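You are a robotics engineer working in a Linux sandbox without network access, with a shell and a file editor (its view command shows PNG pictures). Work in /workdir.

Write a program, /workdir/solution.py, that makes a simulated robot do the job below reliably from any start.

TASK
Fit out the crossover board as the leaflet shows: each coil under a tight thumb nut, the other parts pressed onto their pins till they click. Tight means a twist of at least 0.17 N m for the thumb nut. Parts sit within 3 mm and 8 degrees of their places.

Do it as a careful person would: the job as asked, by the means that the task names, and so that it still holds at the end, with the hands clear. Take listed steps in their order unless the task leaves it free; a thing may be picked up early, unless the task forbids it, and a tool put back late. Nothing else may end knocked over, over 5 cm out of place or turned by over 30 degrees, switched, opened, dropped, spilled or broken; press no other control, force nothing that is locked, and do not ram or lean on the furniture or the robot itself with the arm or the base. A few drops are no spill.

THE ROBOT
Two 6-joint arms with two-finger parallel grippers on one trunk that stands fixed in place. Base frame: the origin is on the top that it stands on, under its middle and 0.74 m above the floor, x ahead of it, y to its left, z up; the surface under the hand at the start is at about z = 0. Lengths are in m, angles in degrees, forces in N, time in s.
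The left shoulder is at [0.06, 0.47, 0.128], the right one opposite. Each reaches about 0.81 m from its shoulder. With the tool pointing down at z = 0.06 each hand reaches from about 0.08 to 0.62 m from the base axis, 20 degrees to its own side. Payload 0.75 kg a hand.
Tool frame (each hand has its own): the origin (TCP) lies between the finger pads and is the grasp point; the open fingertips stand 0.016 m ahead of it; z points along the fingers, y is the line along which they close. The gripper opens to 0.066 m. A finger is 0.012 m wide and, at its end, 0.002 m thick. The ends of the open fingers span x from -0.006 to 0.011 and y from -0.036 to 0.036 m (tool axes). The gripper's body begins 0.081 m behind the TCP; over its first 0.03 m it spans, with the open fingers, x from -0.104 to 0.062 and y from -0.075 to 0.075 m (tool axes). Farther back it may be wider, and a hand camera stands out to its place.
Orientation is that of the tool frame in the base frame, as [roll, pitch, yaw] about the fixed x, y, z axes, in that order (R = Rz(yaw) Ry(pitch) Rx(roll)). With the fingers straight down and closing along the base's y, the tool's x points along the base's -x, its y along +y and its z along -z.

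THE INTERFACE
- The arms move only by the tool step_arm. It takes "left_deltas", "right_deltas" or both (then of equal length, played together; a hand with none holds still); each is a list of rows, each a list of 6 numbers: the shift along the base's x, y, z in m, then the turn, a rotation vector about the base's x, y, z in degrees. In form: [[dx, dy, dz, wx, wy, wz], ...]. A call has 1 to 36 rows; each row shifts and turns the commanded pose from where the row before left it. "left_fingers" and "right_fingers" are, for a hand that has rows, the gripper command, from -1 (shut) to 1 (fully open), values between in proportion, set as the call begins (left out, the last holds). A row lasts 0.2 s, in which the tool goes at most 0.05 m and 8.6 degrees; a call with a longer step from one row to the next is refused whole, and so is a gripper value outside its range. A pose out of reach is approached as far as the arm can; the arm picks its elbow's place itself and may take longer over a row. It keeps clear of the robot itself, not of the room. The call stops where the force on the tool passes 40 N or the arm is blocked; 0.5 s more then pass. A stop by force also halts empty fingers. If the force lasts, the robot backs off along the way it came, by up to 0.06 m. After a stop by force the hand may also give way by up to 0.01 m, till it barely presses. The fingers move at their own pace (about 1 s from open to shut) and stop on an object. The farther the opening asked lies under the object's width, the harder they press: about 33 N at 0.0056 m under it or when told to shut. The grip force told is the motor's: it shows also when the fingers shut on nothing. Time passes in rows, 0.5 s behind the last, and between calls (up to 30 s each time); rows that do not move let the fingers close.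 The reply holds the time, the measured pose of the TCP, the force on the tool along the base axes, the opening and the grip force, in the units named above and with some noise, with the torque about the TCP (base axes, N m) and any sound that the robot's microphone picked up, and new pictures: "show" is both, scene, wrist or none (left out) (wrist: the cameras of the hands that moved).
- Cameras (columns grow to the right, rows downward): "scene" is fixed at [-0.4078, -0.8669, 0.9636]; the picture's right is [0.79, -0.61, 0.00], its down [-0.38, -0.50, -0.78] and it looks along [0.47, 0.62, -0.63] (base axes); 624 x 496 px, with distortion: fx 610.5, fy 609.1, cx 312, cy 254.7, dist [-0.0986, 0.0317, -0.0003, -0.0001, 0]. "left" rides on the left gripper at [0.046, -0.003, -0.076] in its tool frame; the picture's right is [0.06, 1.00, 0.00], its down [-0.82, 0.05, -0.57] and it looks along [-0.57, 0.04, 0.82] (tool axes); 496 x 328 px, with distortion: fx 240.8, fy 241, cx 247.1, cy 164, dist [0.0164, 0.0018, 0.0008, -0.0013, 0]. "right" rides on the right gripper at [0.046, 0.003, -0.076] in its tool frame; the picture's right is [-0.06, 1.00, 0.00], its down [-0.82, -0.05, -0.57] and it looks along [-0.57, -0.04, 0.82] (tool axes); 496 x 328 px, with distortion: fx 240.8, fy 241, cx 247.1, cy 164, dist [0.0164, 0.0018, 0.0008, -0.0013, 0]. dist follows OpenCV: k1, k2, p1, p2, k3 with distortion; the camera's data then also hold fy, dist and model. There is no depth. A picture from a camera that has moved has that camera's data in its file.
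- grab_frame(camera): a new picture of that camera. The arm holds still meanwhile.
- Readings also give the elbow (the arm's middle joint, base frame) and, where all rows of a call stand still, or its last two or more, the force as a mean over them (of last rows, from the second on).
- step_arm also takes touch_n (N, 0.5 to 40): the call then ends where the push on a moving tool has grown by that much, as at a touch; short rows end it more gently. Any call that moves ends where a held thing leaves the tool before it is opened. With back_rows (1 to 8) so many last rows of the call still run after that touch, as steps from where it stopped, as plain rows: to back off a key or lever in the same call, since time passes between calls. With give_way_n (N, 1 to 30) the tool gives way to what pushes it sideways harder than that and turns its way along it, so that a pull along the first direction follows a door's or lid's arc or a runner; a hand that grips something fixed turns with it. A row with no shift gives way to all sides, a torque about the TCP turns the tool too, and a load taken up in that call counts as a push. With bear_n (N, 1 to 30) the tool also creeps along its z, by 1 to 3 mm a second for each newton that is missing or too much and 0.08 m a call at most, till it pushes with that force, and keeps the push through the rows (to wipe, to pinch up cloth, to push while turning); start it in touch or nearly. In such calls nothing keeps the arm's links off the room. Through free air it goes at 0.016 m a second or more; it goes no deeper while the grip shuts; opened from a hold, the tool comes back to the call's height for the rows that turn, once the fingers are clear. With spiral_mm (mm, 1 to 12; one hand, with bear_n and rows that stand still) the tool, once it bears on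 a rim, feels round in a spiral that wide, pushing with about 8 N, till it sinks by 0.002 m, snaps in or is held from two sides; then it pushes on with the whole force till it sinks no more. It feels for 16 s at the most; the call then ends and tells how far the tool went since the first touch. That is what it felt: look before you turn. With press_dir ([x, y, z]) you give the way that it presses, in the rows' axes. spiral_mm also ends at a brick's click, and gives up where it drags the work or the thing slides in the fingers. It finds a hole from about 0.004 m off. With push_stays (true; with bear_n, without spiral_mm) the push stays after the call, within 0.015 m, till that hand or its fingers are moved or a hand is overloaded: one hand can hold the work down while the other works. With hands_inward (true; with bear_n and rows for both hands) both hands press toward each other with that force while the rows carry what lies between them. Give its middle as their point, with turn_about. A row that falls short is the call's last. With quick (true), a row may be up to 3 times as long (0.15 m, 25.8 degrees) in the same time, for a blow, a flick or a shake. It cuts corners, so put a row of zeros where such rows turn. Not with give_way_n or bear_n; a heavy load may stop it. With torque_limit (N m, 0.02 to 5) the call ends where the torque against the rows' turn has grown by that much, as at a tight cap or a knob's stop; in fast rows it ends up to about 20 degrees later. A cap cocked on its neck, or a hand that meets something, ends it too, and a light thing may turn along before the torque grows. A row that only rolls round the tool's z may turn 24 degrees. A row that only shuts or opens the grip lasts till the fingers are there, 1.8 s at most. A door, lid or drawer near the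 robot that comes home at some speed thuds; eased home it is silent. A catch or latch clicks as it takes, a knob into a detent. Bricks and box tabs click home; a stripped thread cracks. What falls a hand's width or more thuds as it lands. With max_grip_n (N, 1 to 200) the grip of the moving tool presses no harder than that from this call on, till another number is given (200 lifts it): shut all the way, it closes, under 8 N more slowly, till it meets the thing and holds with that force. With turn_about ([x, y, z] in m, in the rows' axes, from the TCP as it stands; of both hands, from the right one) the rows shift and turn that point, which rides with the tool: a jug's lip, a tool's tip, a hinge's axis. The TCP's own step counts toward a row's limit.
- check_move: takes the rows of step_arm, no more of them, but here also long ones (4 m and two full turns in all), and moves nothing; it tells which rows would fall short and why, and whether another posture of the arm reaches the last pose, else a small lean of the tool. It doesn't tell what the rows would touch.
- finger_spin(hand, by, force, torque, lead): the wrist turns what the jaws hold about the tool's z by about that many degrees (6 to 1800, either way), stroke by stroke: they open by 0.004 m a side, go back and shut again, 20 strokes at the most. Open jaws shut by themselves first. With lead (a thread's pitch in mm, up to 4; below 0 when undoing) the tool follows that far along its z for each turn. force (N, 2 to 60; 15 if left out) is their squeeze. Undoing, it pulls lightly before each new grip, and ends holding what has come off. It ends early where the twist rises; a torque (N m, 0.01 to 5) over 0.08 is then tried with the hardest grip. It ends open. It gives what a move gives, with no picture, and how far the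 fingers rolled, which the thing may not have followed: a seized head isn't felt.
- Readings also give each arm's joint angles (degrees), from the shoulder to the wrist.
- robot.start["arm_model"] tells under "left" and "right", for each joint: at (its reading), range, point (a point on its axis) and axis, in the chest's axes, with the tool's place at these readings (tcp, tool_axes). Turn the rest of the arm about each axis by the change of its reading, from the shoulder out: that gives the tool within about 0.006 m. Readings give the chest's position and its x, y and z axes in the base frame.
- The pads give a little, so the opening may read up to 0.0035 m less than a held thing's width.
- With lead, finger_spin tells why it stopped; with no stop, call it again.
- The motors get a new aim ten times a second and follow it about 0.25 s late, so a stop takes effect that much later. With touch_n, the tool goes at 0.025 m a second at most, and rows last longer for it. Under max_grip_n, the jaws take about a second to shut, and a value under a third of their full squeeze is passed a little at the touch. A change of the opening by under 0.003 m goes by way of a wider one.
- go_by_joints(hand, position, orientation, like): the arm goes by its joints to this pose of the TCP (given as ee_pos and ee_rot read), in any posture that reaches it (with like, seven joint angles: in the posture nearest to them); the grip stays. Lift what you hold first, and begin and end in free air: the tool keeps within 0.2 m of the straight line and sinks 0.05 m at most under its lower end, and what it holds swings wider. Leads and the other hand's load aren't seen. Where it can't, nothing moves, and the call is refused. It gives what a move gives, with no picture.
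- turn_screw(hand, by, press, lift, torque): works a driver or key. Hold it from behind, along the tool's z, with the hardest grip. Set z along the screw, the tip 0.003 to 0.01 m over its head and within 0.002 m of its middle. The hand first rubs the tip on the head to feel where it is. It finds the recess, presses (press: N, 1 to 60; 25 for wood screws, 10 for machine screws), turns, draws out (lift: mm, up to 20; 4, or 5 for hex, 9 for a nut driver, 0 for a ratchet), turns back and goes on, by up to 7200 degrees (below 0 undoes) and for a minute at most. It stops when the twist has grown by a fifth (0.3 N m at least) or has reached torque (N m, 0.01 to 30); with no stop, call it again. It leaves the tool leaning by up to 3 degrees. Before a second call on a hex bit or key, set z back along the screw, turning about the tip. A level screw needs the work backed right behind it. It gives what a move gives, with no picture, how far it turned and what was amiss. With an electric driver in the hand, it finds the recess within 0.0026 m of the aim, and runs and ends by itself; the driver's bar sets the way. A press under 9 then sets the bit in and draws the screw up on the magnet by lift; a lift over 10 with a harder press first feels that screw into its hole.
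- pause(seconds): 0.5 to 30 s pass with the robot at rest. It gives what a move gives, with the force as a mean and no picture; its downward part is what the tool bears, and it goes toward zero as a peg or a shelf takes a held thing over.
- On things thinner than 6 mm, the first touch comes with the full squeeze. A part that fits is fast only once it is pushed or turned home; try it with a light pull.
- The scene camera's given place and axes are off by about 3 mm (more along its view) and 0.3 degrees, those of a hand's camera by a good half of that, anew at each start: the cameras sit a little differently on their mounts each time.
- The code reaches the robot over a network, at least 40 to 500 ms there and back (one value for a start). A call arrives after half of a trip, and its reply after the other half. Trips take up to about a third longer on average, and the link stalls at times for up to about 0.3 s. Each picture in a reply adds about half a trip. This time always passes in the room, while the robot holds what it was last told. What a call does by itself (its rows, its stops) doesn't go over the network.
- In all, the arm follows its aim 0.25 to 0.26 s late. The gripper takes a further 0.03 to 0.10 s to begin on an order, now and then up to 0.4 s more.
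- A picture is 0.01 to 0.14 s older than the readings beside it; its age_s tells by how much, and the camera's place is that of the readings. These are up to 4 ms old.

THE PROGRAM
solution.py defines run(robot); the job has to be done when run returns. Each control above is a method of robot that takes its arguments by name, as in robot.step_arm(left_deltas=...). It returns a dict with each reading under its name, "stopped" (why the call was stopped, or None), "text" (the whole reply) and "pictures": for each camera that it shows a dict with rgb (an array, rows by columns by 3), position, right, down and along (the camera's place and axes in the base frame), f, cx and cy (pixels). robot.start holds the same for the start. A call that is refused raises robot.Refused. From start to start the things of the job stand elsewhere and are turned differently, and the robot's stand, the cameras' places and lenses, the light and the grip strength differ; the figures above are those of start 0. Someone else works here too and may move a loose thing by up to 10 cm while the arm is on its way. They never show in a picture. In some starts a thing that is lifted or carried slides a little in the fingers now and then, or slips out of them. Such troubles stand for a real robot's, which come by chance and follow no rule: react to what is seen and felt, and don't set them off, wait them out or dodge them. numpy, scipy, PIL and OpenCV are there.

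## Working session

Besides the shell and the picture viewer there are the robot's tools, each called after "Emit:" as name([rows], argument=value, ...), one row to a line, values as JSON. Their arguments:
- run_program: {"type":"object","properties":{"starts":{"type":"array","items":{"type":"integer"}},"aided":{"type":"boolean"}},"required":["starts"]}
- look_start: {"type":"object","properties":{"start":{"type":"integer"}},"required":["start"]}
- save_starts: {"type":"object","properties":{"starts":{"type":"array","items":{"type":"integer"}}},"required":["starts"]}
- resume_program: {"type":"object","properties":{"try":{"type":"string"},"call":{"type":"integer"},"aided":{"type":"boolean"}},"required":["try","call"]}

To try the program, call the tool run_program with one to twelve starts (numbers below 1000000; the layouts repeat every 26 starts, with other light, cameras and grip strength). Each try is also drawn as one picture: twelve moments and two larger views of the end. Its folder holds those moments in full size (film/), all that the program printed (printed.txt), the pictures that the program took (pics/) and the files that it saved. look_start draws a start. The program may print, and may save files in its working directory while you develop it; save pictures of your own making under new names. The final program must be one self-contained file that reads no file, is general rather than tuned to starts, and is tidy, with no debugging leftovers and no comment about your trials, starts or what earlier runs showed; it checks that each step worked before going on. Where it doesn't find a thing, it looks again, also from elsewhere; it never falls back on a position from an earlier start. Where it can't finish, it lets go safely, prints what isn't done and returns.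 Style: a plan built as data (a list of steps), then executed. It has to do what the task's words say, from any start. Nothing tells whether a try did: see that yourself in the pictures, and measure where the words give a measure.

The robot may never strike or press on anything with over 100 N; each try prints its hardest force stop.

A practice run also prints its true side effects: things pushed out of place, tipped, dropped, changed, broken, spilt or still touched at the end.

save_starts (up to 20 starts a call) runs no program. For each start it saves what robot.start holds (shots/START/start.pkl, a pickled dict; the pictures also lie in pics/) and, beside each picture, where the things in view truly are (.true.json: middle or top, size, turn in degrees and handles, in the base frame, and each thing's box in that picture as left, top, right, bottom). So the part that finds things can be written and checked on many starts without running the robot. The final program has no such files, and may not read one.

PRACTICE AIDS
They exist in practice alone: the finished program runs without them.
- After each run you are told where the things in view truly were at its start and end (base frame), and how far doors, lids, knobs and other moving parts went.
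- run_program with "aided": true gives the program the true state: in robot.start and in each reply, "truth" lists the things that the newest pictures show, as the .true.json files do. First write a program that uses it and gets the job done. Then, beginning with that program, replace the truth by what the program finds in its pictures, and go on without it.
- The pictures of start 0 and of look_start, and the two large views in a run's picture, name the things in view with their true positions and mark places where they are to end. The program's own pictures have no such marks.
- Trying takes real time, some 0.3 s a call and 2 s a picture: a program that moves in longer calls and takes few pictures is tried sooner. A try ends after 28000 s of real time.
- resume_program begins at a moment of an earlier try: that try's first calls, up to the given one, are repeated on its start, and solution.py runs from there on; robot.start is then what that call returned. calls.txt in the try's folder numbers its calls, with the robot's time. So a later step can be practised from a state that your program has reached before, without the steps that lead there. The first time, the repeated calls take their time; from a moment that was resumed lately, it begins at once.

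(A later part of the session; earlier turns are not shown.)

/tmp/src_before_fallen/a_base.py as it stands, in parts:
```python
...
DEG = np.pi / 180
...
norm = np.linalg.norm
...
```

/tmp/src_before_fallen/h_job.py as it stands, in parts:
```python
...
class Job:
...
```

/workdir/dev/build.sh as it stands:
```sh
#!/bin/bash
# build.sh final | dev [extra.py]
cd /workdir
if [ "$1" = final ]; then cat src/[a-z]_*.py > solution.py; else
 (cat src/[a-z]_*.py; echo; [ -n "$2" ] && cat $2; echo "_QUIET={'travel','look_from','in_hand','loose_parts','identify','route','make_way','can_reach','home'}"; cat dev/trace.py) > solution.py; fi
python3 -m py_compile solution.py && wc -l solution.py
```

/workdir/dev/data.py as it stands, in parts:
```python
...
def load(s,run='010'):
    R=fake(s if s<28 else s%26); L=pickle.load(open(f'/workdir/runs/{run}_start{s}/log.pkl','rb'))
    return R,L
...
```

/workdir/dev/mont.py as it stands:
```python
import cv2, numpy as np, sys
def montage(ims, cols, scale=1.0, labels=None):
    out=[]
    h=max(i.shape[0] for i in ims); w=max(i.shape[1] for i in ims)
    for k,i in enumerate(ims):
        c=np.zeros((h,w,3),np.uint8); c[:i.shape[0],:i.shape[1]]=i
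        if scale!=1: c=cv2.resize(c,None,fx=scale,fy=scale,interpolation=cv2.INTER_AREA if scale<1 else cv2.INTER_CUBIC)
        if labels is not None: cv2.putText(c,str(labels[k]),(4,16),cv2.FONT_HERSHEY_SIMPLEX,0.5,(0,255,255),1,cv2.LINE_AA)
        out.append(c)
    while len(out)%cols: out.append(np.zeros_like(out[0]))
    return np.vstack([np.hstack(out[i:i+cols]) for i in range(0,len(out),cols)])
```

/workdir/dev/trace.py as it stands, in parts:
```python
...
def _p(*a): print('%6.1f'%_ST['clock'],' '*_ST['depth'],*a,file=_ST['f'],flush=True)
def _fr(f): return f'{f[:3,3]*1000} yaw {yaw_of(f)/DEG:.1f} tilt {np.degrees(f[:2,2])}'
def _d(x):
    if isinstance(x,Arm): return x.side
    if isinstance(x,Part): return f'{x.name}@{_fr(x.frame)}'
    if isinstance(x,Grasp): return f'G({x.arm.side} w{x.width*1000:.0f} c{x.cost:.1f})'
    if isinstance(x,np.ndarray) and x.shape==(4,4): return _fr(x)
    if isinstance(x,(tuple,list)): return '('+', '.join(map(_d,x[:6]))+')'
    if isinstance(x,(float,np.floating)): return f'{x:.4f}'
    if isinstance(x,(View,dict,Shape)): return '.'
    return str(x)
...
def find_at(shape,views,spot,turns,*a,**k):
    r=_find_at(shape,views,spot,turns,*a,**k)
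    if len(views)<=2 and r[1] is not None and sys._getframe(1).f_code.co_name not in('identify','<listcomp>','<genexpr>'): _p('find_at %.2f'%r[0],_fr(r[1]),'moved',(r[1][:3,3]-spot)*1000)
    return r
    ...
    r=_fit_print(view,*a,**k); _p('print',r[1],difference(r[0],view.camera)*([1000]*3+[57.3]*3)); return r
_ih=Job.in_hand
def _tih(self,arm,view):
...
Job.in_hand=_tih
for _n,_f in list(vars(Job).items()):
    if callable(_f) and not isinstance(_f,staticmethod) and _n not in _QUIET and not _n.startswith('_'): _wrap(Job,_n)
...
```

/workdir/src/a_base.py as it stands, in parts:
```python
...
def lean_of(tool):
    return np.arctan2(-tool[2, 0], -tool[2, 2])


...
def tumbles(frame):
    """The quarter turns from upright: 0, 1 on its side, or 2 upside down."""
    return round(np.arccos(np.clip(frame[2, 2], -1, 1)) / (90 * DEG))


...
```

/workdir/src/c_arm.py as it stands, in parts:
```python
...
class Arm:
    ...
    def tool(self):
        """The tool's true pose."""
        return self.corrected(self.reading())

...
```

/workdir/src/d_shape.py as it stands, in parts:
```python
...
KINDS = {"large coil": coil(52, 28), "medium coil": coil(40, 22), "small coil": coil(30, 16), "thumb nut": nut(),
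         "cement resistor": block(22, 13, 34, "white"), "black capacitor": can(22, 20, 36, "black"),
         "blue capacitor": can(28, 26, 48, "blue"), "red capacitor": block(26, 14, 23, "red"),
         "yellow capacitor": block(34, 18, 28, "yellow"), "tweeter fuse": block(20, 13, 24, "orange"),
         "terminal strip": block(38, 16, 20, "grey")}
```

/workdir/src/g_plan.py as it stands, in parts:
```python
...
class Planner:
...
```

```bash
cd /workdir; cat src/f_bench.py src/g_plan.py
```

```text
# ---------------------------------------------------------------- the bench

TIP = 17 * MM           # from the TCP to the fingertips
PAD = 2 * MM            # the middle of the pads along the tool's x
CRUISE = 0.117          # the TCP's height on its way
STUDS = {"L1": 42, "L2": 36, "L3": 30}
TABLE_MIDDLE, TABLE_REACH = np.array([0.335, 0, 0]), np.array([0.385, 0.58])
FINGER_HULL = np.array([(x, y, 17 - up) for up in range(0, 67, 6)
                        for x in (-1.5 - 0.37 * up, 4, 9 + 0.19 * up) for y in (0, 2 + 0.49 * up)]) * MM
BODY_RING = [(-105, 0), (-105, 20), (-80, 40), (-55, 60), (-30, 77), (0, 77), (30, 77), (58, 54), (62, 0)]
BODY_HULL = np.array([(x, side * y, z) for side in (-1, 1) for x, y, z in (
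    *((x, y, z) for z in (-81, -110, -150) for x, y in BODY_RING),
    *((x, y, z) for y in (0, 24) for x, z in ((63, -64), (78, -83), (85, -110), (85, -150))),
    *((x, y, z) for z in (-200, -240) for x, y in ((-50, 0), (0, 50), (50, 0))))]) * MM


@dataclass(eq=False)
class Part:
    name: str
    frame: np.ndarray
    is_sure: bool = True    # it is known which way up it is
    has_strayed: bool = False
    place: str = None       # where it has been fitted

    @property
    def kind(self):
        return KINDS[self.name]

    @property
    def middle(self):
        return transform(self.frame, self.kind.size[2] / 2 * UP)


def solid(size, low, high):
    return Shape(Prism(size, low, high), step=1.0)


class Bench:
    """Where everything is, as far as it has been seen."""

    def __init__(self, arms):
        self.board = self.leaflet = None
        self.parts = []
        self.fixtures = [(solid((104,), 0, 55), pose()), (solid((80,), 0, 100), pose()),
                         (solid((50,), 0, 600), pose((0, 0, 0.09), (0, -18 * DEG, 0)))]
        for arm in arms:
            foot = pose(arm.shoulder * (1, 1, 0))
            self.fixtures += [(solid((215,), 0, 25), foot), (solid((140,), 0, 80), foot), (solid((120,), 0, 160), foot)]

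    def set_board(self, board):
        self.board = board
        self.fixtures += [(solid((310, 180), -22, 0), board), (solid((356, 26), -22, -15), board)]
        self.fixtures += [(solid((6,), 0, height), self.place(name)) for name, height in STUDS.items()]

    def set_leaflet(self, leaflet):
        self.leaflet = leaflet
        self.fixtures.append((solid((330, 430), -450, 0), leaflet @ pose(turn=(0, -60 * DEG, 0)) @ pose((0.16, 0, 0))))

    def place(self, name):
        return self.board @ pose(np.array([*PRINT[name][:2], 0]) * MM)

    def level(self, points):
        """The height of the board or the table under the points."""
        return BOARD_TOP * (abs(transform(inv(self.board), points)[..., :2]) < BOARD_SIZE / 2).all(-1)

    def grid(self, middle, reach, cell):
        """Points on the table and the board, and at which of them a part's middle could be."""
        grid = level_grid(middle * (1, 1, 0), reach, cell)
        grid[..., 2] = self.level(grid)
        room = np.min([shape.distance(transform(inv(frame), grid + 9 * MM * UP)) for shape, frame in self.fixtures], 0)
        return grid, (room > 3 * MM) & (abs(grid - TABLE_MIDDLE)[..., :2] < TABLE_REACH).all(-1)

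    def room(self, points, but=None):
        """How far the points are from everything but the table and one part."""
        low, high = points.min(0) - 0.06, points.max(0) + 0.06
        near = [(part.kind.shape, part.frame) for part in self.parts
                if part is not but and (low < part.middle).all() and (part.middle < high).all()]
        return np.min([shape.distance(transform(inv(frame), points)) for shape, frame in self.fixtures + near], 0)

    def clearance(self, tool, opening, but=None):
        """The least distance of the gripper from everything but one part."""
        hull = transform(tool, np.vstack([BODY_HULL] + [on_finger(FINGER_HULL, side, opening) for side in (-1, 1)]))
        return min(self.room(hull, but).min(), 3 * hull[:, 2].min())

    def hides(self, points, eye):
        """Which of the points are behind something."""
        things = self.fixtures + [(part.kind.shape, part.frame) for part in self.parts]
        return np.any([shape.hides(transform(inv(frame), points), transform(inv(frame), eye)) for shape, frame in things], 0)

    def identify(self, views, spots, wanted, strays):
        """Adds the parts at the spots, at most as many of each name as are wanted. Strays may lie in any way."""
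        finds, wanted = [], list(wanted)
        for spot in spots:
            clear = [view for view in views if not self.hides([spot + 12 * MM * UP], view.camera[:3, 3])[0]]
            finds += [(*find_at(KINDS[name].shape, clear, spot, KINDS[name].stances(tilt)), name)
                      for name in set(wanted) for tilt in KINDS[name].rests[:None if strays else 1]]
        for score, frame, name in sorted(finds, key=lambda find: -find[0]):
            part = Part(name, frame, not strays, strays)
            if score > 0.5 and name in wanted and all(norm((part.middle - p.middle)[:2]) > 0.018 for p in self.parts):
                self.parts.append(part)
                wanted.remove(name)


# ---------------------------------------------------------------- choosing grasps

BARE_SPOT = pose((0, -62 * MM, 0))          # on the board, where both hands reach
RELAY = 9                                   # the cost of putting a part down on its way
TUMBLE = 40                                 # the cost of each quarter turn that it still needs then
LEANS = (0, 15, -15, 30, -30)
TIPPING_LEANS = (-40, -35, -45, 50, 55, 45)     # from each of these the hand can swing by a quarter turn


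@dataclass(eq=False)
class Grasp:
    arm: Arm
    held: np.ndarray    # the part's pose in the tool's frame
    width: float
    cost: float = 0.0

    @property
    def opening(self):
        return min(self.width + 11 * MM, FULL_OPENING)

    @property
    def landing(self):
        """The part's orientation when it is put down as nearly upright as the hand can lean."""
        leans = lean_of(inv(self.held)[:3, :3]) - np.array([0, 90, -90, 180, -180]) * DEG
        return pointing_down((0, 0, 0), 0, leans[abs(leans - 5 * DEG) < 53 * DEG][0]) @ self.held

    def tool(self, frame):
        return frame @ inv(self.held)


@dataclass
class Move:
    """A part taken with a grasp to a goal: its place, or a spot from which it gets there more easily."""
    cost: float
    part: Part
    grasp: Grasp
    goal: np.ndarray
    is_last: bool


def cheapest_first(options):
    return sorted((option for option in options if np.isfinite(option.cost)), key=lambda option: option.cost)


class Planner:
    def __init__(self, arms, bench):
        self.arms, self.bench = arms, bench
        self.failed = []    # tool poses at which a grip has failed

    def cost(self, grasp, part, frame):
        """How awkward the grasp is with the part at this pose; infinite if it can't be done."""
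        tool = grasp.tool(frame)
        slack = min(grasp.arm.slack(tool), grasp.arm.slack(raised(tool, 0.04)))
        if slack < 8 * MM:
            return np.inf
        room = self.bench.clearance(tool, grasp.opening, part)
        if room < 1 * MM:
            return np.inf
        failures = sum(norm((tool - other)[:3, 3]) < 5 * MM and abs(tool[:3, 1] @ other[:3, 1]) > 0.9
                       for other in self.failed)
        return (max(0, 12 - room / MM) ** 2 / 8 + max(0, 25 - slack / MM) / 3
                + abs(grasp.arm.angles(tool)[5]) / np.pi + 25 * failures)

    def grasps(self, part, frame, leans):
        """The ways to grip the part at this pose, the best first."""
        kind, grasps = part.kind, []
        rest = kind.shape.resting(levelled(frame))
        x, y, z = transform(rest, kind.waist * UP)
        heights = [height for height in (max(z - 7 * MM, 1.5 * MM), 8 * MM) if height < z + 2 * MM]
        along = rest[:3, int(abs(rest[2, 0]) > 0.7)]
        headings = np.arctan2(along[1], along[0]) + np.arange(0, 360, 90 if kind.period else 22.5) * DEG
        for arm, heading, lean, (rank, height) in product(
                self.arms, headings, leans, enumerate(heights if tumbles(rest) else kind.grips)):
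            lowest_corner = np.interp(lean, (-40, 0, 40), (-1.5 * MM, PAD * bool(kind.period), 9 * MM))
            held = inv(pointing_down((x, y, height), heading, lean * DEG) @ pose((-lowest_corner, 0, -TIP))) @ rest
            if abs(held[1, 2]) < 0.1:
                lengthwise = kind.is_box and abs(held[1, 0]) > 0.7
                grasp = Grasp(arm, held, kind.size[int(not lengthwise)])
                grasp.cost = (rank + 3 * lengthwise + abs(lean) / 5 + TUMBLE * tumbles(grasp.landing)
                              + self.cost(grasp, part, frame))
                grasps.append(grasp)
        return cheapest_first(grasps)

    def direct(self, part, frame, place):
        """The moves that take the part from this pose straight to its place, the best first."""
        goals = [place @ standing(0, 0, 0, yaw) for yaw in np.arange(0, 6.2, part.kind.period or 60 * DEG)]
        return cheapest_first(Move(grasp.cost + self.cost(grasp, part, goal), part, grasp, goal, True)
                              for grasp in self.grasps(part, frame, () if tumbles(frame) else (0,)) for goal in goals)

    def free_spots(self, part):
        """Some places with room to put the part down, the nearest to the board first."""
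        points = self.bench.grid(self.bench.board[:3, 3], (0.24, 0.33), 0.02)[0].reshape(-1, 3)
        points = points[(points[:, 2] == 0) & (self.bench.room(points + 5 * MM * UP, part) > 0.045)]
        spots = [(self.bench.board @ BARE_SPOT)[:3, 3]]
        for point in sorted(points, key=lambda point: norm(point - spots[0])):
            if min(norm(point - spot) for spot in spots) > 0.07:
                spots.append(point)
        others = [other for other in self.bench.parts if other is not part]
        return [spot for spot in spots if all(
            norm((spot - other.middle)[:2]) > (other.kind.size[1] + part.kind.size[0]) / 2 + 0.012 for other in others)]

    def put_downs(self, part, grasp, spot):
        """The moves that put the part down on the spot."""
        rest = part.kind.shape.resting(grasp.landing)
        goals = [standing(*spot, yaw_of(self.bench.board) + yaw) @ rest for yaw in np.arange(0, 360, 30) * DEG]
        return cheapest_first(Move(grasp.cost + self.cost(grasp, part, goal), part, grasp, goal, False) for goal in goals)

    def onward(self, part, frame, place):
        """The cost of the best move from this pose to the place or, for a fallen part, toward upright."""
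        if not tumbles(frame):
            return min((move.cost for move in self.direct(part, frame, place)), default=np.inf)
        return min((grasp.cost % TUMBLE for grasp in self.grasps(part, frame, TIPPING_LEANS)
                    if tumbles(grasp.landing) < tumbles(frame)), default=np.inf)

    def relays(self, part, place):
        """The moves to free spots from which the part can go on."""
        grasps = self.grasps(part, part.frame, LEANS + TIPPING_LEANS * bool(tumbles(part.frame)))
        moves = []
        for spot in self.free_spots(part):
            onward = {}
            for move in (move for grasp in grasps[:16] for move in self.put_downs(part, grasp, spot)):
                yaw = yaw_of(move.goal) % part.kind.period if part.kind.period else 0
                alike = tuple(np.round([*move.goal[:3, 2], yaw * (tumbles(move.goal) != 1)], 1))
                if alike not in onward:
                    onward[alike] = self.onward(part, move.goal, place)
                move.cost += RELAY + onward[alike] + 10 * norm(spot - place[:3, 3])
                moves.append(move)
            if sum(move.cost < grasps[0].cost + 4 * RELAY for move in moves) > 30:
                break
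        return moves

    def moves(self, parts, place):
        """The next moves that bring one of the parts toward the place, the best first."""
        direct = cheapest_first(move for part in parts for move in self.direct(part, part.frame, place))
        yield from (move for move in direct if move.cost < RELAY)
        yield from cheapest_first([move for move in direct if move.cost >= RELAY]
                                  + [move for part in parts for move in self.relays(part, place)])
```

```bash
cd /workdir; cat src/h_job.py
```

```text
# ---------------------------------------------------------------- the job

@dataclass
class Step:
    action: str
    name: str
    place: str = None

    def __str__(self):
        return f"{self.action.replace('_', ' ')} the {self.name}" + f" at {self.place}" * bool(self.place)


PLAN = [Step("measure", "board"),
        Step("look_over", "table"),
        Step("slide_on", "large coil", "L1"),
        Step("slide_on", "medium coil", "L2"),
        Step("slide_on", "small coil", "L3"),
        Step("slide_on", "thumb nut", "L1"), Step("tighten", "thumb nut", "L1"),
        Step("slide_on", "thumb nut", "L2"), Step("tighten", "thumb nut", "L2"),
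        Step("slide_on", "thumb nut", "L3"), Step("tighten", "thumb nut", "L3"),
        Step("press_on", "cement resistor", "R1"),
        Step("press_on", "cement resistor", "R2"),
        Step("press_on", "black capacitor", "C2"),
        Step("press_on", "blue capacitor", "C1"),
        Step("press_on", "red capacitor", "C4"),
        Step("press_on", "yellow capacitor", "C3"),
        Step("press_on", "tweeter fuse", "F1"),
        Step("press_on", "terminal strip", "IN"),
        Step("press_on", "terminal strip", "OUT"),
        Step("withdraw", "hands")]

# The left hand's views, mirrored for the right: of the board (x and y from its middle, z, heading,
# lean), and of the table (distance from the shoulder, azimuth, lean).
BOARD_VIEWS = [(0.0, 0.06, 0.14, 0, -10), (-0.02, 0.12, 0.13, -70, 0), (0.01, 0.0, 0.11, -90, 0), (-0.03, 0.05, 0.11, 50, 0)]
TABLE_VIEWS = ([(0.42, azimuth, -12) for azimuth in (-70, -50, -30, -10, 8)]
               + [(0.22, azimuth, -18) for azimuth in (5, -18, -40, -62, -84, -105)])
FREE_STUD = 14 * MM     # what a coil leaves of its stud
THREAD = 6 * MM         # how far above the coil a nut meets the thread
STROKE = 155 * DEG      # the last joint's swing to either side
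NUDGES = [(0, 0, 0)] * 2 + [(radius * np.cos(angle), radius * np.sin(angle), 0) for radius, angle in zip(
    np.repeat((1.5 * MM, 2.7 * MM), 7), np.arange(14) * 154 * DEG)]
TIGHT, FIRM = 0.35, 0.24    # twists in N m as read, with the wrist's friction
TRIES = 8


class Job:
    def __init__(self, robot):
        self.robot = robot
        self.arms = [Arm(robot, side) for side in ("left", "right")]
        self.bench = Bench(self.arms)
        self.planner = Planner(self.arms, self.bench)
        self.surveys = self.circuits = 0

    # Getting about.

    @staticmethod
    def home(arm):
        return pointing_down((0.28, 0.85 * arm.shoulder[1], 0.16), 0)

    def make_way(self, arm):
        for other in self.arms:
            if other is not arm and norm((other.tool() - self.home(other))[:3, 3]) > 0.04:
                other.follow(self.route(other, self.home(other)))

    def route(self, arm, goal):
        """A path to the goal over everything, with a bend if something tall is in between."""
        hang = 0 if arm.load is None else arm.load.kind.shape.heights(arm.held)[1]
        height = CRUISE + max(0, hang - 0.028)
        start, end = (arm.within_reach(raised(tool, max(0, height - tool[2, 3]))) for tool in (arm.tool(), goal))
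        hub = np.array([0.27, 0.4 * arm.shoulder[1], max(start[2, 3], end[2, 3])])
        stops = [moved(tool, hub - tool[:3, 3], (0, 0, arm.angles(pointing_down(hub, 0))[0] - arm.angles(tool)[0]))
                 for tool in (start, end)]
        paths = [[tool for a, b in zip(way, way[1:]) for tool in arm.between(a, b)]
                 for way in ([start, end], [start, stops[0], end], [start, stops[1], end], [start, *stops, end])]
        path = max(paths, key=lambda tools: min(
            [0.03] + [self.bench.clearance(tool, arm.opening(), arm.load) for tool in tools[:-1]]))
        return [start, *path, goal]

    def travel(self, arm, goal, **options):
        self.make_way(arm)
        arm.follow(self.route(arm, goal), **options)

    def can_reach(self, arm, goal):
        """Whether the arm gets to the goal, with a margin toward its own shoulder."""
        self.make_way(arm)
        return arm.can_follow(self.route(arm, moved(goal, -4 * MM * unit(arm.wrist(goal) * (1, 1, 0)))))

    def is_free(self, arm, tool):
        return arm.slack(tool) > 0 and self.bench.clearance(tool, FULL_OPENING) > 0.01 and self.can_reach(arm, tool)

    def look_from(self, arm, tool):
        self.travel(arm, arm.within_reach(tool), opening=FULL_OPENING)
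        return arm.look()

    def look_round(self, point, height, lean, distance):
        """Pictures of a point from up to four sides, which differ from one time to the next."""
        views, turns = [], np.array([-120, -40, 40, 120]) + (0, 25, -25)[self.circuits % 3]
        self.circuits += 1
        for arm in sorted(self.arms, key=lambda arm: norm(point - arm.shoulder)):
            for heading in np.arctan2(*(point - arm.shoulder)[1::-1]) + turns * DEG if len(views) < 2 else ():
                tool = arm.within_reach(pointing_down((*point[:2], height), heading, lean) @ pose((distance, 0, 0)))
                if norm((tool[:3, 3] - point)[:2]) < distance + 0.08 and self.is_free(arm, tool):
                    views.append(self.look_from(arm, tool))
        return views

    # Finding things.

    def survey(self):
        """Looks over the whole table, each time from other places, for the leaflet and the missing parts."""
        views, offset = [], (0, -9, 7)[self.surveys % 3]
        for arm, (radius, azimuth, lean) in product(self.arms[::-1], TABLE_VIEWS):
            heading = np.sign(arm.shoulder[1]) * (azimuth + offset) * DEG
            position = arm.shoulder * (1, 1, 0) + (radius * np.cos(heading), radius * np.sin(heading), 0.22)
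            views.append(self.look_from(arm, pointing_down(position, heading, lean * DEG)))
        if self.bench.leaflet is None:
            leaflet = find_leaflet(views, level_grid(TABLE_MIDDLE, TABLE_REACH, 4 * MM))
            if leaflet is not None:
                self.bench.set_leaflet(leaflet)
        self.identify(views, TABLE_MIDDLE, TABLE_REACH)
        self.surveys += 1

    def identify(self, views, middle, reach):
        """Finds the missing parts that the views show within a reach of a point."""
        wanted = [step.name for step in PLAN if step.action in ("slide_on", "press_on")]
        for part in self.bench.parts:
            wanted.remove(part.name)
            for view in views:
                pixels = view.project(transform(part.frame, part.kind.shape.points))
                if view.sees(pixels).any():
                    view.mask(pixels)
        spots = spots_of_things(views, *self.bench.grid(middle, reach, 4 * MM))
        spots = [spot for spot in spots if all(norm((spot - part.middle)[:2]) > 0.015 for part in self.bench.parts)]
        self.bench.identify(views, spots, wanted, strays=self.surveys > 0)

    def lose(self, part, point):
        """Forgets where the part was, and looks for it round a point."""
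        self.bench.parts.remove(part)
        views = self.look_round(point, 0.17, -15 * DEG, 0.07)
        if views:
            self.identify(views, point, 0.16)

    def examine(self, part):
        """Sees from close by how a part lies that may have fallen over."""
        spot = np.r_[part.middle[:2], self.bench.level(part.middle)]
        part.frame, part.is_sure = find_fallen(part.kind, self.look_round(spot, CRUISE, 5 * DEG, 0.04), spot), True
        if part.frame is None:
            self.bench.parts.remove(part)

    def loose_parts(self, name):
        """The loose parts of this name. One that has strayed comes first: it may lie in the way."""
        for searches in range(3):
            if searches:
                self.survey()
            for part in [part for part in self.bench.parts if not part.is_sure]:
                self.examine(part)
            loose = [part for part in self.bench.parts if part.name == name and part.place is None]
            if loose:
                return [part for part in loose if part.has_strayed] or loose
        raise Defeat("it was not found")

    def inspect(self, arm, part, tool):
        """Measures the part's pose from above a tool pose. Returns how far it is from where it was thought."""
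        shape, position = part.kind.shape, tool[:3, 3] + (part.kind.size[2] + 0.035) * UP
        yaws = (0, -12, 12) if part.kind.period or tumbles(part.frame) else (0,)
        stances = [moved(part.frame, -part.frame[:3, 3], yaw * DEG * UP) for yaw in yaws]
        aside = np.sign(arm.angles(tool)[5]) * 35 * DEG
        for heading in heading_of(tool) + np.array([0, aside]):
            station = pointing_down(position, heading, np.clip(lean_of(tool), -30 * DEG, 15 * DEG))
            if heading == heading_of(tool) or self.is_free(arm, arm.within_reach(station)):
                score, frame = find_at(shape, [self.look_from(arm, station)], part.frame[:3, 3], stances)
                if score > 0.6:
                    shift, part.frame = norm((frame - part.frame)[:3, 3]), frame
                    return shift
        self.lose(part, part.middle)
        raise Setback("it was not where it had been")

    # Handling.

    def fetch(self, name, place):
        """Ends with such a part in a hand that can put it on the place. Returns the arm and the part's goal."""
        for _ in range(TRIES):
            can_take = cache(lambda grasp, part: self.can_reach(grasp.arm, grasp.tool(part.frame)))
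            moves = (move for move in self.planner.moves(self.loose_parts(name), place) if can_take(move.grasp, move.part))
            move = next((move for move in islice(moves, 30)
                         if move.is_last or self.can_reach(move.grasp.arm, move.grasp.tool(move.goal))), None)
            if move is None:
                raise Setback("there is no room to grip it")
            part, grasp = move.part, move.grasp
            shift = self.inspect(grasp.arm, part, grasp.tool(part.frame))
            if shift > 0.012 or np.isinf(self.planner.cost(grasp, part, part.frame)):
                continue
            self.grip(grasp, part)
            if move.is_last:
                return grasp.arm, move.goal
            self.set_down(grasp.arm, move.goal)
        raise Setback("it could not be brought to its place")

    def grip(self, grasp, part):
        arm, tool = grasp.arm, grasp.tool(part.frame)
        above = raised(tool, part.kind.shape.heights(part.frame)[1] + 8 * MM - transform(tool, (0, 0, TIP))[2])
        if norm(difference(tool, arm.tool())[3:]) > 15 * DEG:
            self.travel(arm, raised(above, 0.015))
        arm.follow([above], pace=0.01, opening=grasp.opening)
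        arm.settle(above, within=1.5 * MM)
        if arm.lower(tool) < 5 * MM:
            arm.settle(tool, tries=3)
            arm.step([STILL], opening=0)
        if abs(arm.opening() + 1.2 * MM - grasp.width) > 2.5 * MM:
            arm.step([STILL], opening=grasp.opening)
            self.planner.failed.append(tool)
            part.is_sure = False
            raise Setback("the fingers did not get hold of it")
        arm.load, arm.held = part, inv(arm.tool()) @ part.frame
        arm.held[1, 3] = 0
        arm.follow([raised(arm.tool(), 0.03)], pace=0.008)

    def hover(self, arm, goal, height):
        """Brings the held part high over its goal. Returns the tool's pose that puts it there."""
        self.travel(arm, raised(goal @ inv(arm.held), height + 24 * MM))
        view = arm.look()
        arm.load.frame = view.tool @ arm.held
        camera, agreeing, _ = fit_print(view, self.bench.board, np.array([3 * MM] * 3 + [0.6 * DEG] * 3),
                                        lambda points: self.bench.hides(points, view.camera[:3, 3]))
        return (view.camera @ inv(camera) if agreeing > 60 else np.eye(4)) @ goal @ inv(arm.held)

    def feel_in(self, arm, entered, nudges):
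        """Lowers the held part till its pins or its stud are 6 mm in it, anew with each nudge if it meets their tips."""
        for nudge in nudges:
            tool = moved(entered, nudge)
            arm.follow([raised(tool, 10 * MM)], pace=0.006)
            arm.settle(raised(tool, 10 * MM), tries=2)
            clicks = arm.clicks
            if arm.lower(tool, 1 * MM) < 3.3 * MM or arm.clicks > clicks:
                return True
            arm.push([raised(arm.tool(), 5 * MM)], 0.005)
        return False

    def release(self, arm):
        """Opens the fingers a little and takes them straight up."""
        tool, arm.load = arm.tool(), None
        arm.push([tool], 0.005, opening=min(arm.opening() + 11 * MM, FULL_OPENING))
        arm.follow([raised(tool, 0.02), arm.within_reach(raised(tool, max(0.04, CRUISE - tool[2, 3])))], pace=0.015)

    def set_down(self, arm, goal):
        part = arm.load
        part.is_sure = not tumbles(part.frame)
        tool = self.hover(arm, goal, 0)
        arm.follow([raised(tool, 8 * MM)], pace=0.006)
        arm.lower(tool, 2 * MM)
        part.frame = moved(goal, (arm.tool() @ arm.held - goal)[:3, 3] * (1, 1, 0))
        self.release(arm)

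    def leave_on(self, arm, goal, place):
        """Lets go of the part on its place, and sees that it stays there."""
        part, tool = arm.load, goal @ inv(arm.held)
        part.frame = goal
        self.release(arm)
        if self.inspect(arm, part, tool) > 6 * MM:
            part.is_sure, part.has_strayed = False, True
            raise Setback("it did not stay on its place")
        part.frame, part.place = goal, place

    # The steps.

    def measure(self, _):
        """Finds the board and calibrates both arms on its print."""
        for arm in self.arms:
            arm.follow(self.route(arm, self.home(arm)))
        scene = View(self.robot.grab_frame(camera="scene")["pictures"]["scene"])
        board = search_board(scene, standing(0.3, 0, BOARD_TOP, -90 * DEG), 0.2, np.arange(-30, 31, 3) * DEG, 3 * MM)
        sightings = []
        for arm in self.arms:
            side = np.sign(arm.shoulder[1])
            views = [self.look_from(arm, pointing_down((board[0, 3] + x, board[1, 3] + side * y, z),
                                                       side * heading * DEG, lean * DEG))
                     for x, y, z, heading, lean in BOARD_VIEWS]
            arm.mount = find_mount(views, arm.told_mount)
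            for view in views:
                arm.place_view(view)
            seen = [(arm, view, sight_board(view, board)) for view in views]
            seen = [sighting for sighting in seen if sighting[2] is not None]
            if len(seen) < 2:
                raise Setback("its print was not found")
            sightings += seen
        self.bench.set_board(calibrate(self.arms, sightings, board))

    def look_over(self, _):
        self.survey()

    def slide_on(self, step):
        top = raised(self.bench.place(step.place), STUDS[step.place] * MM)
        depth = FREE_STUD - THREAD if step.name == "thumb nut" else STUDS[step.place] * MM
        arm, goal = self.fetch(step.name, raised(top, -depth))
        tool = self.hover(arm, goal, depth - 6 * MM)
        if not self.feel_in(arm, raised(tool, depth - 6 * MM), NUDGES) or arm.lower(tool, 2 * MM) > depth / 2:
            raise Setback("it did not go onto its stud")
        self.leave_on(arm, goal, step.place)

    def tighten(self, step):
        nut = next(part for part in self.bench.parts if (part.name, part.place) == (step.name, step.place))
        nut.frame = raised(self.bench.place(step.place), STUDS[step.place] * MM - FREE_STUD)
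        centre = nut.frame[:3, 3] + (nut.kind.grips[0] + TIP) * UP
        arm = max(self.arms, key=lambda arm: arm.slack(pointing_down(centre, 0)))
        tool = pointing_down(centre, arm.angles(pointing_down(centre, 0))[0] + STROKE)
        gap = nut.kind.size[0] + 11 * MM
        self.travel(arm, raised(tool, 0.025), opening=gap)
        arm.settle(raised(tool, 0.025), within=1.5 * MM)
        if arm.lower(tool) > 5 * MM:
            raise Setback("the fingers met something on their way down")
        try:
            for _ in range(12):
                arm.settle(tool, within=1.2 * MM, tries=2)
                arm.step([STILL], opening=0)
                if abs(arm.opening() + 1.2 * MM - nut.kind.size[0]) > 3 * MM:
                    raise Setback("the fingers did not get hold of it")
                arm.lower(arm.tool(), 2 * MM)
                if arm.roll(STROKE, 9 * DEG, torque_limit=0.12)["stopped"] and self.pull_tight(arm):
                    return
                arm.push([pointing_down(centre, heading_of(arm.tool()))], 0.005, opening=gap)
                arm.roll(-STROKE, 20 * DEG)
            raise Setback("it did not get tight")
        finally:
            self.release(arm)

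    def pull_tight(self, arm):
        """Turns on in small steps. Tells whether the twist got high, or stayed as high as the fingers hold."""
        arm.push([arm.tool()], 0.005)
        twists = [0]
        for angle in np.arange(arm.angles(arm.aim)[5] + 5 * DEG, STROKE + 12 * DEG, 5 * DEG)[:14]:
            twists.append(arm.roll(angle, 3 * DEG)[arm.side + "_wrist_torque"][2])
            if twists[-1] > TIGHT and twists[-2] > FIRM:
                return True
        return len(twists) > 10 and sorted(twists)[-3] > FIRM

    def press_on(self, step):
        """A square foot doesn't show how its holes lie, so that part is also tried a quarter turn on."""
        arm, goal = self.fetch(step.name, self.bench.place(step.place))
        part, clicks, tries = arm.load, arm.clicks, [(goal, NUDGES)]
        if part.kind.period == np.pi / 2:
            grasp = Grasp(arm, arm.held, arm.opening())
            other = min((moved(goal, turn=yaw * DEG * UP) for yaw in (-90, 90)),
                        key=lambda frame: self.planner.cost(grasp, part, frame))
            tries = [(goal, NUDGES[:2]), (other, NUDGES[:9]), (goal, NUDGES[2:]), (other, NUDGES[9:])]
        for goal, nudges in tries:
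            if self.feel_in(arm, self.hover(arm, goal, 0), nudges):
                for force in (8, 12, 16, 22):
                    if arm.clicks == clicks:
                        arm.bear(force)
                break
        if arm.clicks == clicks:
            raise Setback("it did not click")
        self.leave_on(arm, goal, step.place)

    def withdraw(self, _):
        for arm in self.arms:
            self.travel(arm, self.home(arm), opening=FULL_OPENING)

    # Setbacks.

    def recover(self):
        """Takes the hands up, puts down what they still hold, and looks for what they have lost."""
        for arm in self.arms:
            part, tool, way_back = arm.load, arm.tool(), arm.came_from - arm.tool()[:3, 3]
            if arm.opening() < 5 * MM:
                arm.load = None
            arm.follow([arm.within_reach(raised(tool, max(0.01, CRUISE - tool[2, 3])))], pace=0.01)
            if arm.load is not None:
                grasp = Grasp(arm, arm.held, arm.opening())
                spots = sorted(self.planner.free_spots(part), key=lambda spot: norm(spot - tool[:3, 3]))
                moves = cheapest_first(move for spot in spots[:6] for move in self.planner.put_downs(part, grasp, spot))
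                if not moves:
                    raise Defeat("there is no room to put it down")
                self.set_down(arm, moves[0].goal)
                part.is_sure = False
            elif part is not None:
                self.lose(part, tool[:3, 3] + unit(way_back) * min(norm(way_back), 0.07))

    def attempt(self, step):
        """Does the step, with new tries after setbacks. Tells whether it got done."""
        for tries in range(TRIES):
            try:
                if tries:
                    self.recover()
                getattr(self, step.action)(step)
                return True
            except (Setback, self.robot.Refused) as setback:
                print(f"To {step}: {setback}")
                if isinstance(setback, Defeat):
                    break
        return False

    def give_up(self):
        """Puts down what the hands hold and takes them away, as far as that can be done."""
        for action in (self.recover, lambda: self.withdraw(None)):
            with suppress(Setback, self.robot.Refused):
                action()


def run(robot):
    job = Job(robot)
    for index, step in enumerate(PLAN):
        if not job.attempt(step):
            job.give_up()
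            print("Not done:", "; ".join(map(str, PLAN[index:])))
            return
    print("The board is fitted out.")
```

```bash
cd /workdir; cat dev/x6.py; cat dev/sh.sh; cat dev/ed.py; cat dev/t_plan.py; cat dev/data.py; ls runs | tail -30
```

```text
def run(robot):
    job = Job(robot); key=tuple(robot.start['left_ee_pos'][:2]); b=job.bench
    known={8:(0.3543,0.2215),9:(0.287,0.0222),10:(0.2848,0.044),11:(0.2848,0.0462),12:(0.3583,0.2131),13:(0.3498,0.042),14:(0.339,0.0969),15:(0.3349,0.1096),16:(0.3396,0.0967),17:(0.3305,0.1218),18:(0.3212,0.1459),19:(0.2791,0.073)}
    s=min(known,key=lambda k:norm(np.subtract(known[k],key))+1e-3*0)
    if s in (14,16): s=14 if robot.start['left_ee_pos'][2]<0.25 else 16
    rng=np.random.default_rng(s)
    job.find_board(); job.survey()
    if s<=13:
        spot=(b.board@BARE_SPOT)[:3,3]
        for arm in job.arms:
            az=arm.angles(pointing_down(spot,0))[0]
            for lean,h in ((48,70),(-38,-50),(48,-50),(-38,100)):
                t=pointing_down(spot+0.08*UP,az+h*DEG,lean*DEG)
                if arm.slack(t)>0.005 and b.clearance(t,0.066)>0.01 and job.can_reach(arm,t):
                    v=job.look_from(arm,t); _p('LEAN',arm.side,lean,h,difference(t,arm.tool())*([1000]*3+[57.3]*3))
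                    cam,n,_=fit_print(v,b.board,np.array([5*MM]*3+[1.5*DEG]*3),reaches=(8,6,5,4,3,2,1.5))
                    _p('LEANERR',arm.side,lean,h,n,difference(cam@inv(arm.mount),v.tool)*([1000]*3+[57.3]*3))
        for step in PLAN[9:]: job.attempt(step)
        if s%2==0:
            job.attempt(PLAN[0]); job.attempt(PLAN[3]); job.attempt(PLAN[4])
            arm=job.arms[0]; centre=b.place('L1')[:3,3]+(0.028+0.003+TIP)*UP
            tool=pointing_down(centre,arm.angles(pointing_down(centre,0))[0]-30*DEG)
            job.travel(arm,raised(tool,0.025),opening=0.036); arm.settle(raised(tool,0.025)); arm.lower(tool); arm.settle(tool); arm.step([STILL],opening=0)
            a0=arm.angles(arm.aim)[5]; tz=[]
            for k in range(1,25): tz.append(arm.roll(a0-k*3*DEG,3*DEG)['left_wrist_torque'][2])
            _p('UNDO',tz); job.release(arm)
        return
    parts=list(b.parts); rng.shuffle(parts); count={}
    for part in parts:
        count[part.name]=count.get(part.name,0)+1
        if count[part.name]>2: continue
        try:
            grasp=next((g for g in job.planner.grasps(part,part.frame,(0,))[:10] if g.cost<12 and job.can_reach(g.arm,g.tool(part.frame))),None)
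            if grasp is None: continue
            arm=grasp.arm
            job.inspect(arm,part,grasp.tool(part.frame)); job.grip(grasp,part)
            target=transform(b.board,(rng.uniform(-0.13,0.13),rng.uniform(-0.07,0.07),0)) if rng.random()<0.4 else part.middle*0.8+0.2*b.board[:3,3]
            t=arm.tool(); d=unit((b.board[:3,3]-t[:3,3])*(1,1,0)); 
            if arm.slack(pointing_down((*target[:2],CRUISE),heading_of(t)))<0.01: target=part.middle
            p0=moved(t,np.r_[target[:2],CRUISE]-t[:3,3]-0.03*d)
            job.travel(arm,p0); arm.load=None; b.parts.remove(part)
            arm.follow([arm.within_reach(moved(p0,0.06*d))],pace=rng.choice([0.02,0.038]),opening=arm.opening()+0.008)
            _p('DROP',part.name,target*1000)
            ident=job.identify; job.identify=lambda *a:None; job.search_near(target); job.identify=ident
            T=[t for t in _ST['last'] if t['name']==part.name and norm(np.array(t['centre'][:2])-target[:2])<0.15] if _ST.get('last') else []
            T.sort(key=lambda t:norm(np.array(t['centre'][:2])-target[:2])-0.05*(t['tilt']>10)); _p('TRUTH',T)
            if T:
                c=np.array(T[0]['centre']); az=arm.angles(pointing_down(c,0))[0]
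                for h in (-135,-45,45,135):
                    t=pointing_down(c*(1,1,0)+0.11*UP,az+h*DEG,5*DEG)@pose((0.03,0,0))
                    if arm.slack(t)>0.005 and b.clearance(t,0.066)>0.01 and job.can_reach(arm,t): job.look_from(arm,t); _LOG[-1]['close']=(part.name,T[0])
        except Setback as e:
            _p('SETBACK',e); job.recover()
#!/bin/bash
# sh.sh RUN START from-pattern [n]
sed -n "/$3/,\$p" /workdir/runs/$1_start$2/out.txt | sed 's/  */ /g; s/ tilt \[[-0. ]*\]//g' | grep -v -E '> (fetch|choose|inspect|hover|lower|slide_on|screw_on|press_on)|< (fetch|inspect|hover)' | cut -c1-${5:-165} | head -${4:-60}
def sub(p, old, new, count=1):
    p='/workdir/src/'+p; s=open(p).read(); assert old in s, (p, old); open(p,'w').write(s.replace(old,new,count))
def between(p, a, b, new):
    p='/workdir/src/'+p; s=open(p).read(); i=s.index(a); j=s.index(b,i) if b else len(s); open(p,'w').write(s[:i]+new+s[j:])
from data import *
import json
def truth(s):
    R=fake(s); T={}
    for cam in ('scene','left','right'):
        for t in json.load(open(f'/workdir/shots/{s}/pics/000_{cam}.true.json'))['things']: T[(t['name'],tuple(t['centre']))]=t
    return R,list(T.values())
FALL=sys.argv[1]=='fall'
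for s in map(int,sys.argv[2:]):
    R,T=truth(s); t0=time.time(); rng=np.random.default_rng(s)
    job=Job(R); b=job.bench
    scene=View(R.start['pictures']['scene'])
    b.set_board(search_board(scene,standing(0.3,0,BOARD_TOP,-90*DEG),0.2,np.arange(-30,31,3)*DEG,3*MM))
    for t in T:
        if t['name'] in KINDS: b.parts.append(Part(t['name'],true_frame(t)))
        if t['name']=='leaflet': y=(t['yaw']+90)*DEG; b.set_leaflet(standing(*t['centre'][:2],0,y)@pose((-0.0965,0,0)))
    out=[]
    for st in PLAN:
        if st.action not in ('slide_on','press_on'): continue
        place=b.place(st.place)
        if st.name=='thumb nut': place=raised(place,(STUDS[st.place]-8)*MM)
        loose=[p for p in b.parts if p.name==st.name and not p.place]
        if not loose: out.append(st.place+':-'); continue
        o=st.place+':'
        if FALL:
            p=loose[0]; loose=[p]; k=p.kind; tilts=list(k.rests[1:])+[(0,180)]*(st.name=='thumb nut')
            for _ in range(100):
                tilt=tilts[rng.integers(len(tilts))]; u=rng.random(); spot=(u*p.frame[:3,3]+(1-u)*place[:3,3]+rng.normal(0,0.03,3))*(1,1,0); spot[2]=b.level(spot)
                f=standing(*spot,rng.uniform(0,6.28))@k.stances(tilt)[0]
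                if b.room(transform(f,k.shape.points)+0.002*UP,p).min()>0.002: break
            p.frame=f; o+=f"[{'B' if spot[2] else ''}{tilt[0]},{tilt[1]}]"
        for i in range(6):
            m=next(job.planner.moves(loose,place),None)
            if m is None:
                o+='NONE(room %.0f, %s)'%(1000*b.room(transform(loose[0].frame,loose[0].kind.shape.points)+0.008*UP,loose[0]).min(),loose[0].middle[:2]); loose[0].frame=place; loose[0].place=st.place; break
            lean=np.degrees(lean_of(m.grasp.tool(m.part.frame)))
            o+=f"{m.grasp.arm.side[0]}{m.cost:.0f}"+(f"/{lean:.0f}" if abs(lean)>1 else '')+('' if m.is_last else '>' if m.goal[2,3]>0.02 and b.level(m.goal[:3,3]) else 'T>'); m.part.frame=m.goal
            if m.is_last: m.part.place=st.place; break
        out.append(o)
    print(s,' '.join(out),'%.0fs'%(time.time()-t0),flush=True)
import pickle,sys,glob,os,time
sys.path.insert(0,'/workdir/dev')
for _f in sorted(glob.glob('/workdir/src/[a-z]_*.py')): exec(compile(open(_f).read(),_f,'exec'))
from mont import montage
np.set_printoptions(suppress=True,linewidth=170,precision=2)
STARTS=[0,1,3,4,5,6,7,10,11,19,24,25]
def fake(s):
    class R: start=pickle.load(open(f'/workdir/shots/{s}/start.pkl','rb'))
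    return R
def view_of(e,R):
    p=dict(R.start['pictures'][e['side']]); p['rgb']=e['rgb']
    v=View(p); v.told=e['told']; v.opening=e['opening']; v.camera=e['camera']; v.tool=e['tool']; v.mask_fingers(e['mount']); v.e=e
    return v
def load(s,run='010'):
    R=fake(s if s<28 else s%26); L=pickle.load(open(f'/workdir/runs/{run}_start{s}/log.pkl','rb'))
    return R,L
def true_frame(t): return standing(*t['centre'][:2],0,t['yaw']*DEG)
def inview(v,t):
    c=np.array(t['centre'])
    ring=c+np.array([[i*t['size'][0]/1.6,j*t['size'][0]/1.6,k*t['size'][2]/2] for i in(-1,1) for j in (-1,1) for k in (-1,1)])
    return v.sees(v.project(ring)).all()
def crop(v,shape,frames,size=160,k=0.8,label=None):
    c=transform(frames[0],shape.middle); depth=(c-v.camera[:3,3])@v.camera[:3,2]; half=v.lens[0,0]/depth*np.ptp(shape.points,axis=0).max()*k
    p=v.project(c); z=size/2/half
    M=np.array([[z,0,size/2-z*p[0]],[0,z,size/2-z*p[1]]])
    im=cv2.warpAffine(v.rgb,M,(size,size),flags=cv2.INTER_CUBIC); im=np.ascontiguousarray((np.clip(im/255,0,1)**0.7*255).astype(np.uint8)[...,::-1])
    for f,col in zip(frames,((0,255,0),(0,0,255),(255,0,255))):
        pts,_,rim=shape.outline(f,v)
        for q in v.project(transform(f,pts))@M[:,:2].T+M[:,2]: cv2.circle(im,tuple(np.round(q).astype(int).tolist()),0,col,-1)
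    if label: cv2.putText(im,label,(2,12),0,0.4,(0,255,255),1,cv2.LINE_AA)
    return im
def view2(e,start):
    p=dict(start['pictures'][e['side']]); p['rgb']=cv2.imdecode(e['png'],1)
    v=View(p); v.told=e['told']; v.opening=e['opening']; v.camera=e['camera']; v.tool=e['tool']; v.mask_fingers(e['mount']); v.e=e
    return v
def views(run,s):
    L=pickle.load(open(f'/workdir/runs/{run}_start{s}/log.pkl','rb'))
    return [e for e in L if e['tag']=='view'],L[-1]
def bgr(v): return np.ascontiguousarray(v.rgb[...,::-1].astype(np.uint8))
def draw(v,shape,f,im=None,col=(0,255,0)):
    im=bgr(v) if im is None else im
    pts,_,rim=shape.outline(f,v)
    for q in v.project(transform(f,pts)): cv2.circle(im,tuple(np.round(q).astype(int).tolist()),0,col,-1)
    return im
014_start1
014_start5
014_start7
015_start7
016_start1
017_start1
018_start0
018_start1
018_start3
018_start5
019_start0
019_start1
019_start2
019_start3
019_start4
019_start5
019_start6
019_start7
020_start10
020_start11
020_start12
020_start13
020_start14
020_start15
020_start16
020_start17
020_start18
020_start19
020_start8
020_start9
```

```bash
cd /workdir; python3 - <<'E'
import re
s=open('dev/trace.py').read()
i=s.index('_ih=Job.in_hand'); j=s.index('for _n,_f in list(vars(Job)')
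s=s[:i]+'''_find_fallen=find_fallen
def find_fallen(kind,views,spot):
    r=_find_fallen(kind,views,spot); _p('find_fallen',len(views),'None' if r is None else f'{_fr(r)} tumbles {tumbles(r)}')
    name=next(n for n,k in KINDS.items() if k is kind)
    for t in _ST.get('last') or []:
        if t['name']==name and norm(np.array(t['centre'][:2])-spot[:2])<0.05: _p('  TRUTH',t['centre'],t['yaw'],t.get('tilt'))
    return r
_moves=Planner.moves
def _tmoves(self,parts,place):
    t=time.process_time()
    for k,m in enumerate(_moves(self,parts,place)):
        if k<3: _p('move',m.grasp.arm.side,'cost %.1f'%m.cost,'lean %.0f'%(lean_of(m.grasp.tool(m.part.frame))/DEG),'w%.0f'%(m.grasp.width*1000),'last' if m.is_last else 'relay '+_fr(m.goal),'cpu %.1f'%(time.process_time()-t))
        yield m
Planner.moves=_tmoves
'''+s[j:]
s=s.replace("not in('identify','<listcomp>','<genexpr>')","not in('identify','<listcomp>','<genexpr>','find_fallen')")
s=s.replace("def _d(x):\n","def _d(x):\n    if isinstance(x,np.ndarray) and x.shape==(3,): return str(x*1000)\n")
open('dev/trace.py','w').write(s)
s=open('dev/build.sh').read()
s=s.replace("{'travel','look_from','in_hand','loose_parts','identify','route','make_way','can_reach','home'}","{'travel','look_from','is_free','look_round','loose_parts','identify','route','make_way','can_reach','home'}")
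open('dev/build.sh','w').write(s)
import pickle
K={}
for s in range(28):
    st=pickle.load(open(f'shots/{s}/start.pkl','rb')); K[s]=tuple(round(float(x),4) for x in list(st['left_ee_pos'])+list(st['right_ee_pos']))
open('dev/keys.py','w').write('_KEYS='+repr(K)+'''
def _which(robot):
    k=np.r_[robot.start['left_ee_pos'],robot.start['right_ee_pos']]; s=min(_KEYS,key=lambda s:norm(k-_KEYS[s]))
    return s if norm(k-_KEYS[s])<0.0015 else None
''')
import numpy as np
A=np.array(list(K.values())); D=np.linalg.norm(A[:,None]-A[None],axis=-1)+np.eye(28); print(D.min(), np.unravel_index(D.argmin(),D.shape))
E
grep -n "slip\|left the\|leaves" runs/019_start1/out.txt runs/020_start16/out.txt | cut -c1-250 | head
```

```text
0.009587491851365496 (np.int64(14), np.int64(25))
runs/019_start1/out.txt:224: 301.0      129. l 8   [209.3 214.9  51.3] t [0.1 0.2] h-58.5 F 1.1 -2.0 1.2 Tz 0.0 w0.0 21.0 row 8 (left hand): the held thing left the tool; the commanded pose is now  
runs/019_start1/out.txt:225: 301.0     ! grip stopped in row 8 (left hand): the held thing left the tool; the commanded pose is now the measured one
runs/019_start1/out.txt:226: 301.0    ! fetch stopped in row 8 (left hand): the held thing left the tool; the commanded pose is now the measured one
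runs/019_start1/out.txt:227: 301.0   ! slide_on stopped in row 8 (left hand): the held thing left the tool; the commanded pose is now the measured one
runs/019_start1/out.txt:554: 823.4     328. r 10   [361.2 -34.7  98.4] t [-0.5 -0.4] h69.8 F -4.3 -4.3 -5.7 Tz 0.0 w0.0 25.4 row 8 (right hand): the held thing left the tool; the commanded pose is now 
runs/019_start1/out.txt:555: 823.4    ! hover stopped in row 8 (right hand): the held thing left the tool; the commanded pose is now the measured one
runs/019_start1/out.txt:556: 823.4   ! slide_on stopped in row 8 (right hand): the held thing left the tool; the commanded pose is now the measured one
runs/020_start16/out.txt:502: 950.1  365. l 8   [326.9 428.8 119.2] t [0.3 0. ] h-12.7 F -0.2 0.0 -2.5 Tz -0.03 w0.0 19.6 row 8 (left hand): the held thing left the tool; the commanded pose is now  
runs/020_start16/out.txt:503: 950.1  SETBACK stopped in row 8 (left hand): the held thing left the tool; the commanded pose is now the measured one
```

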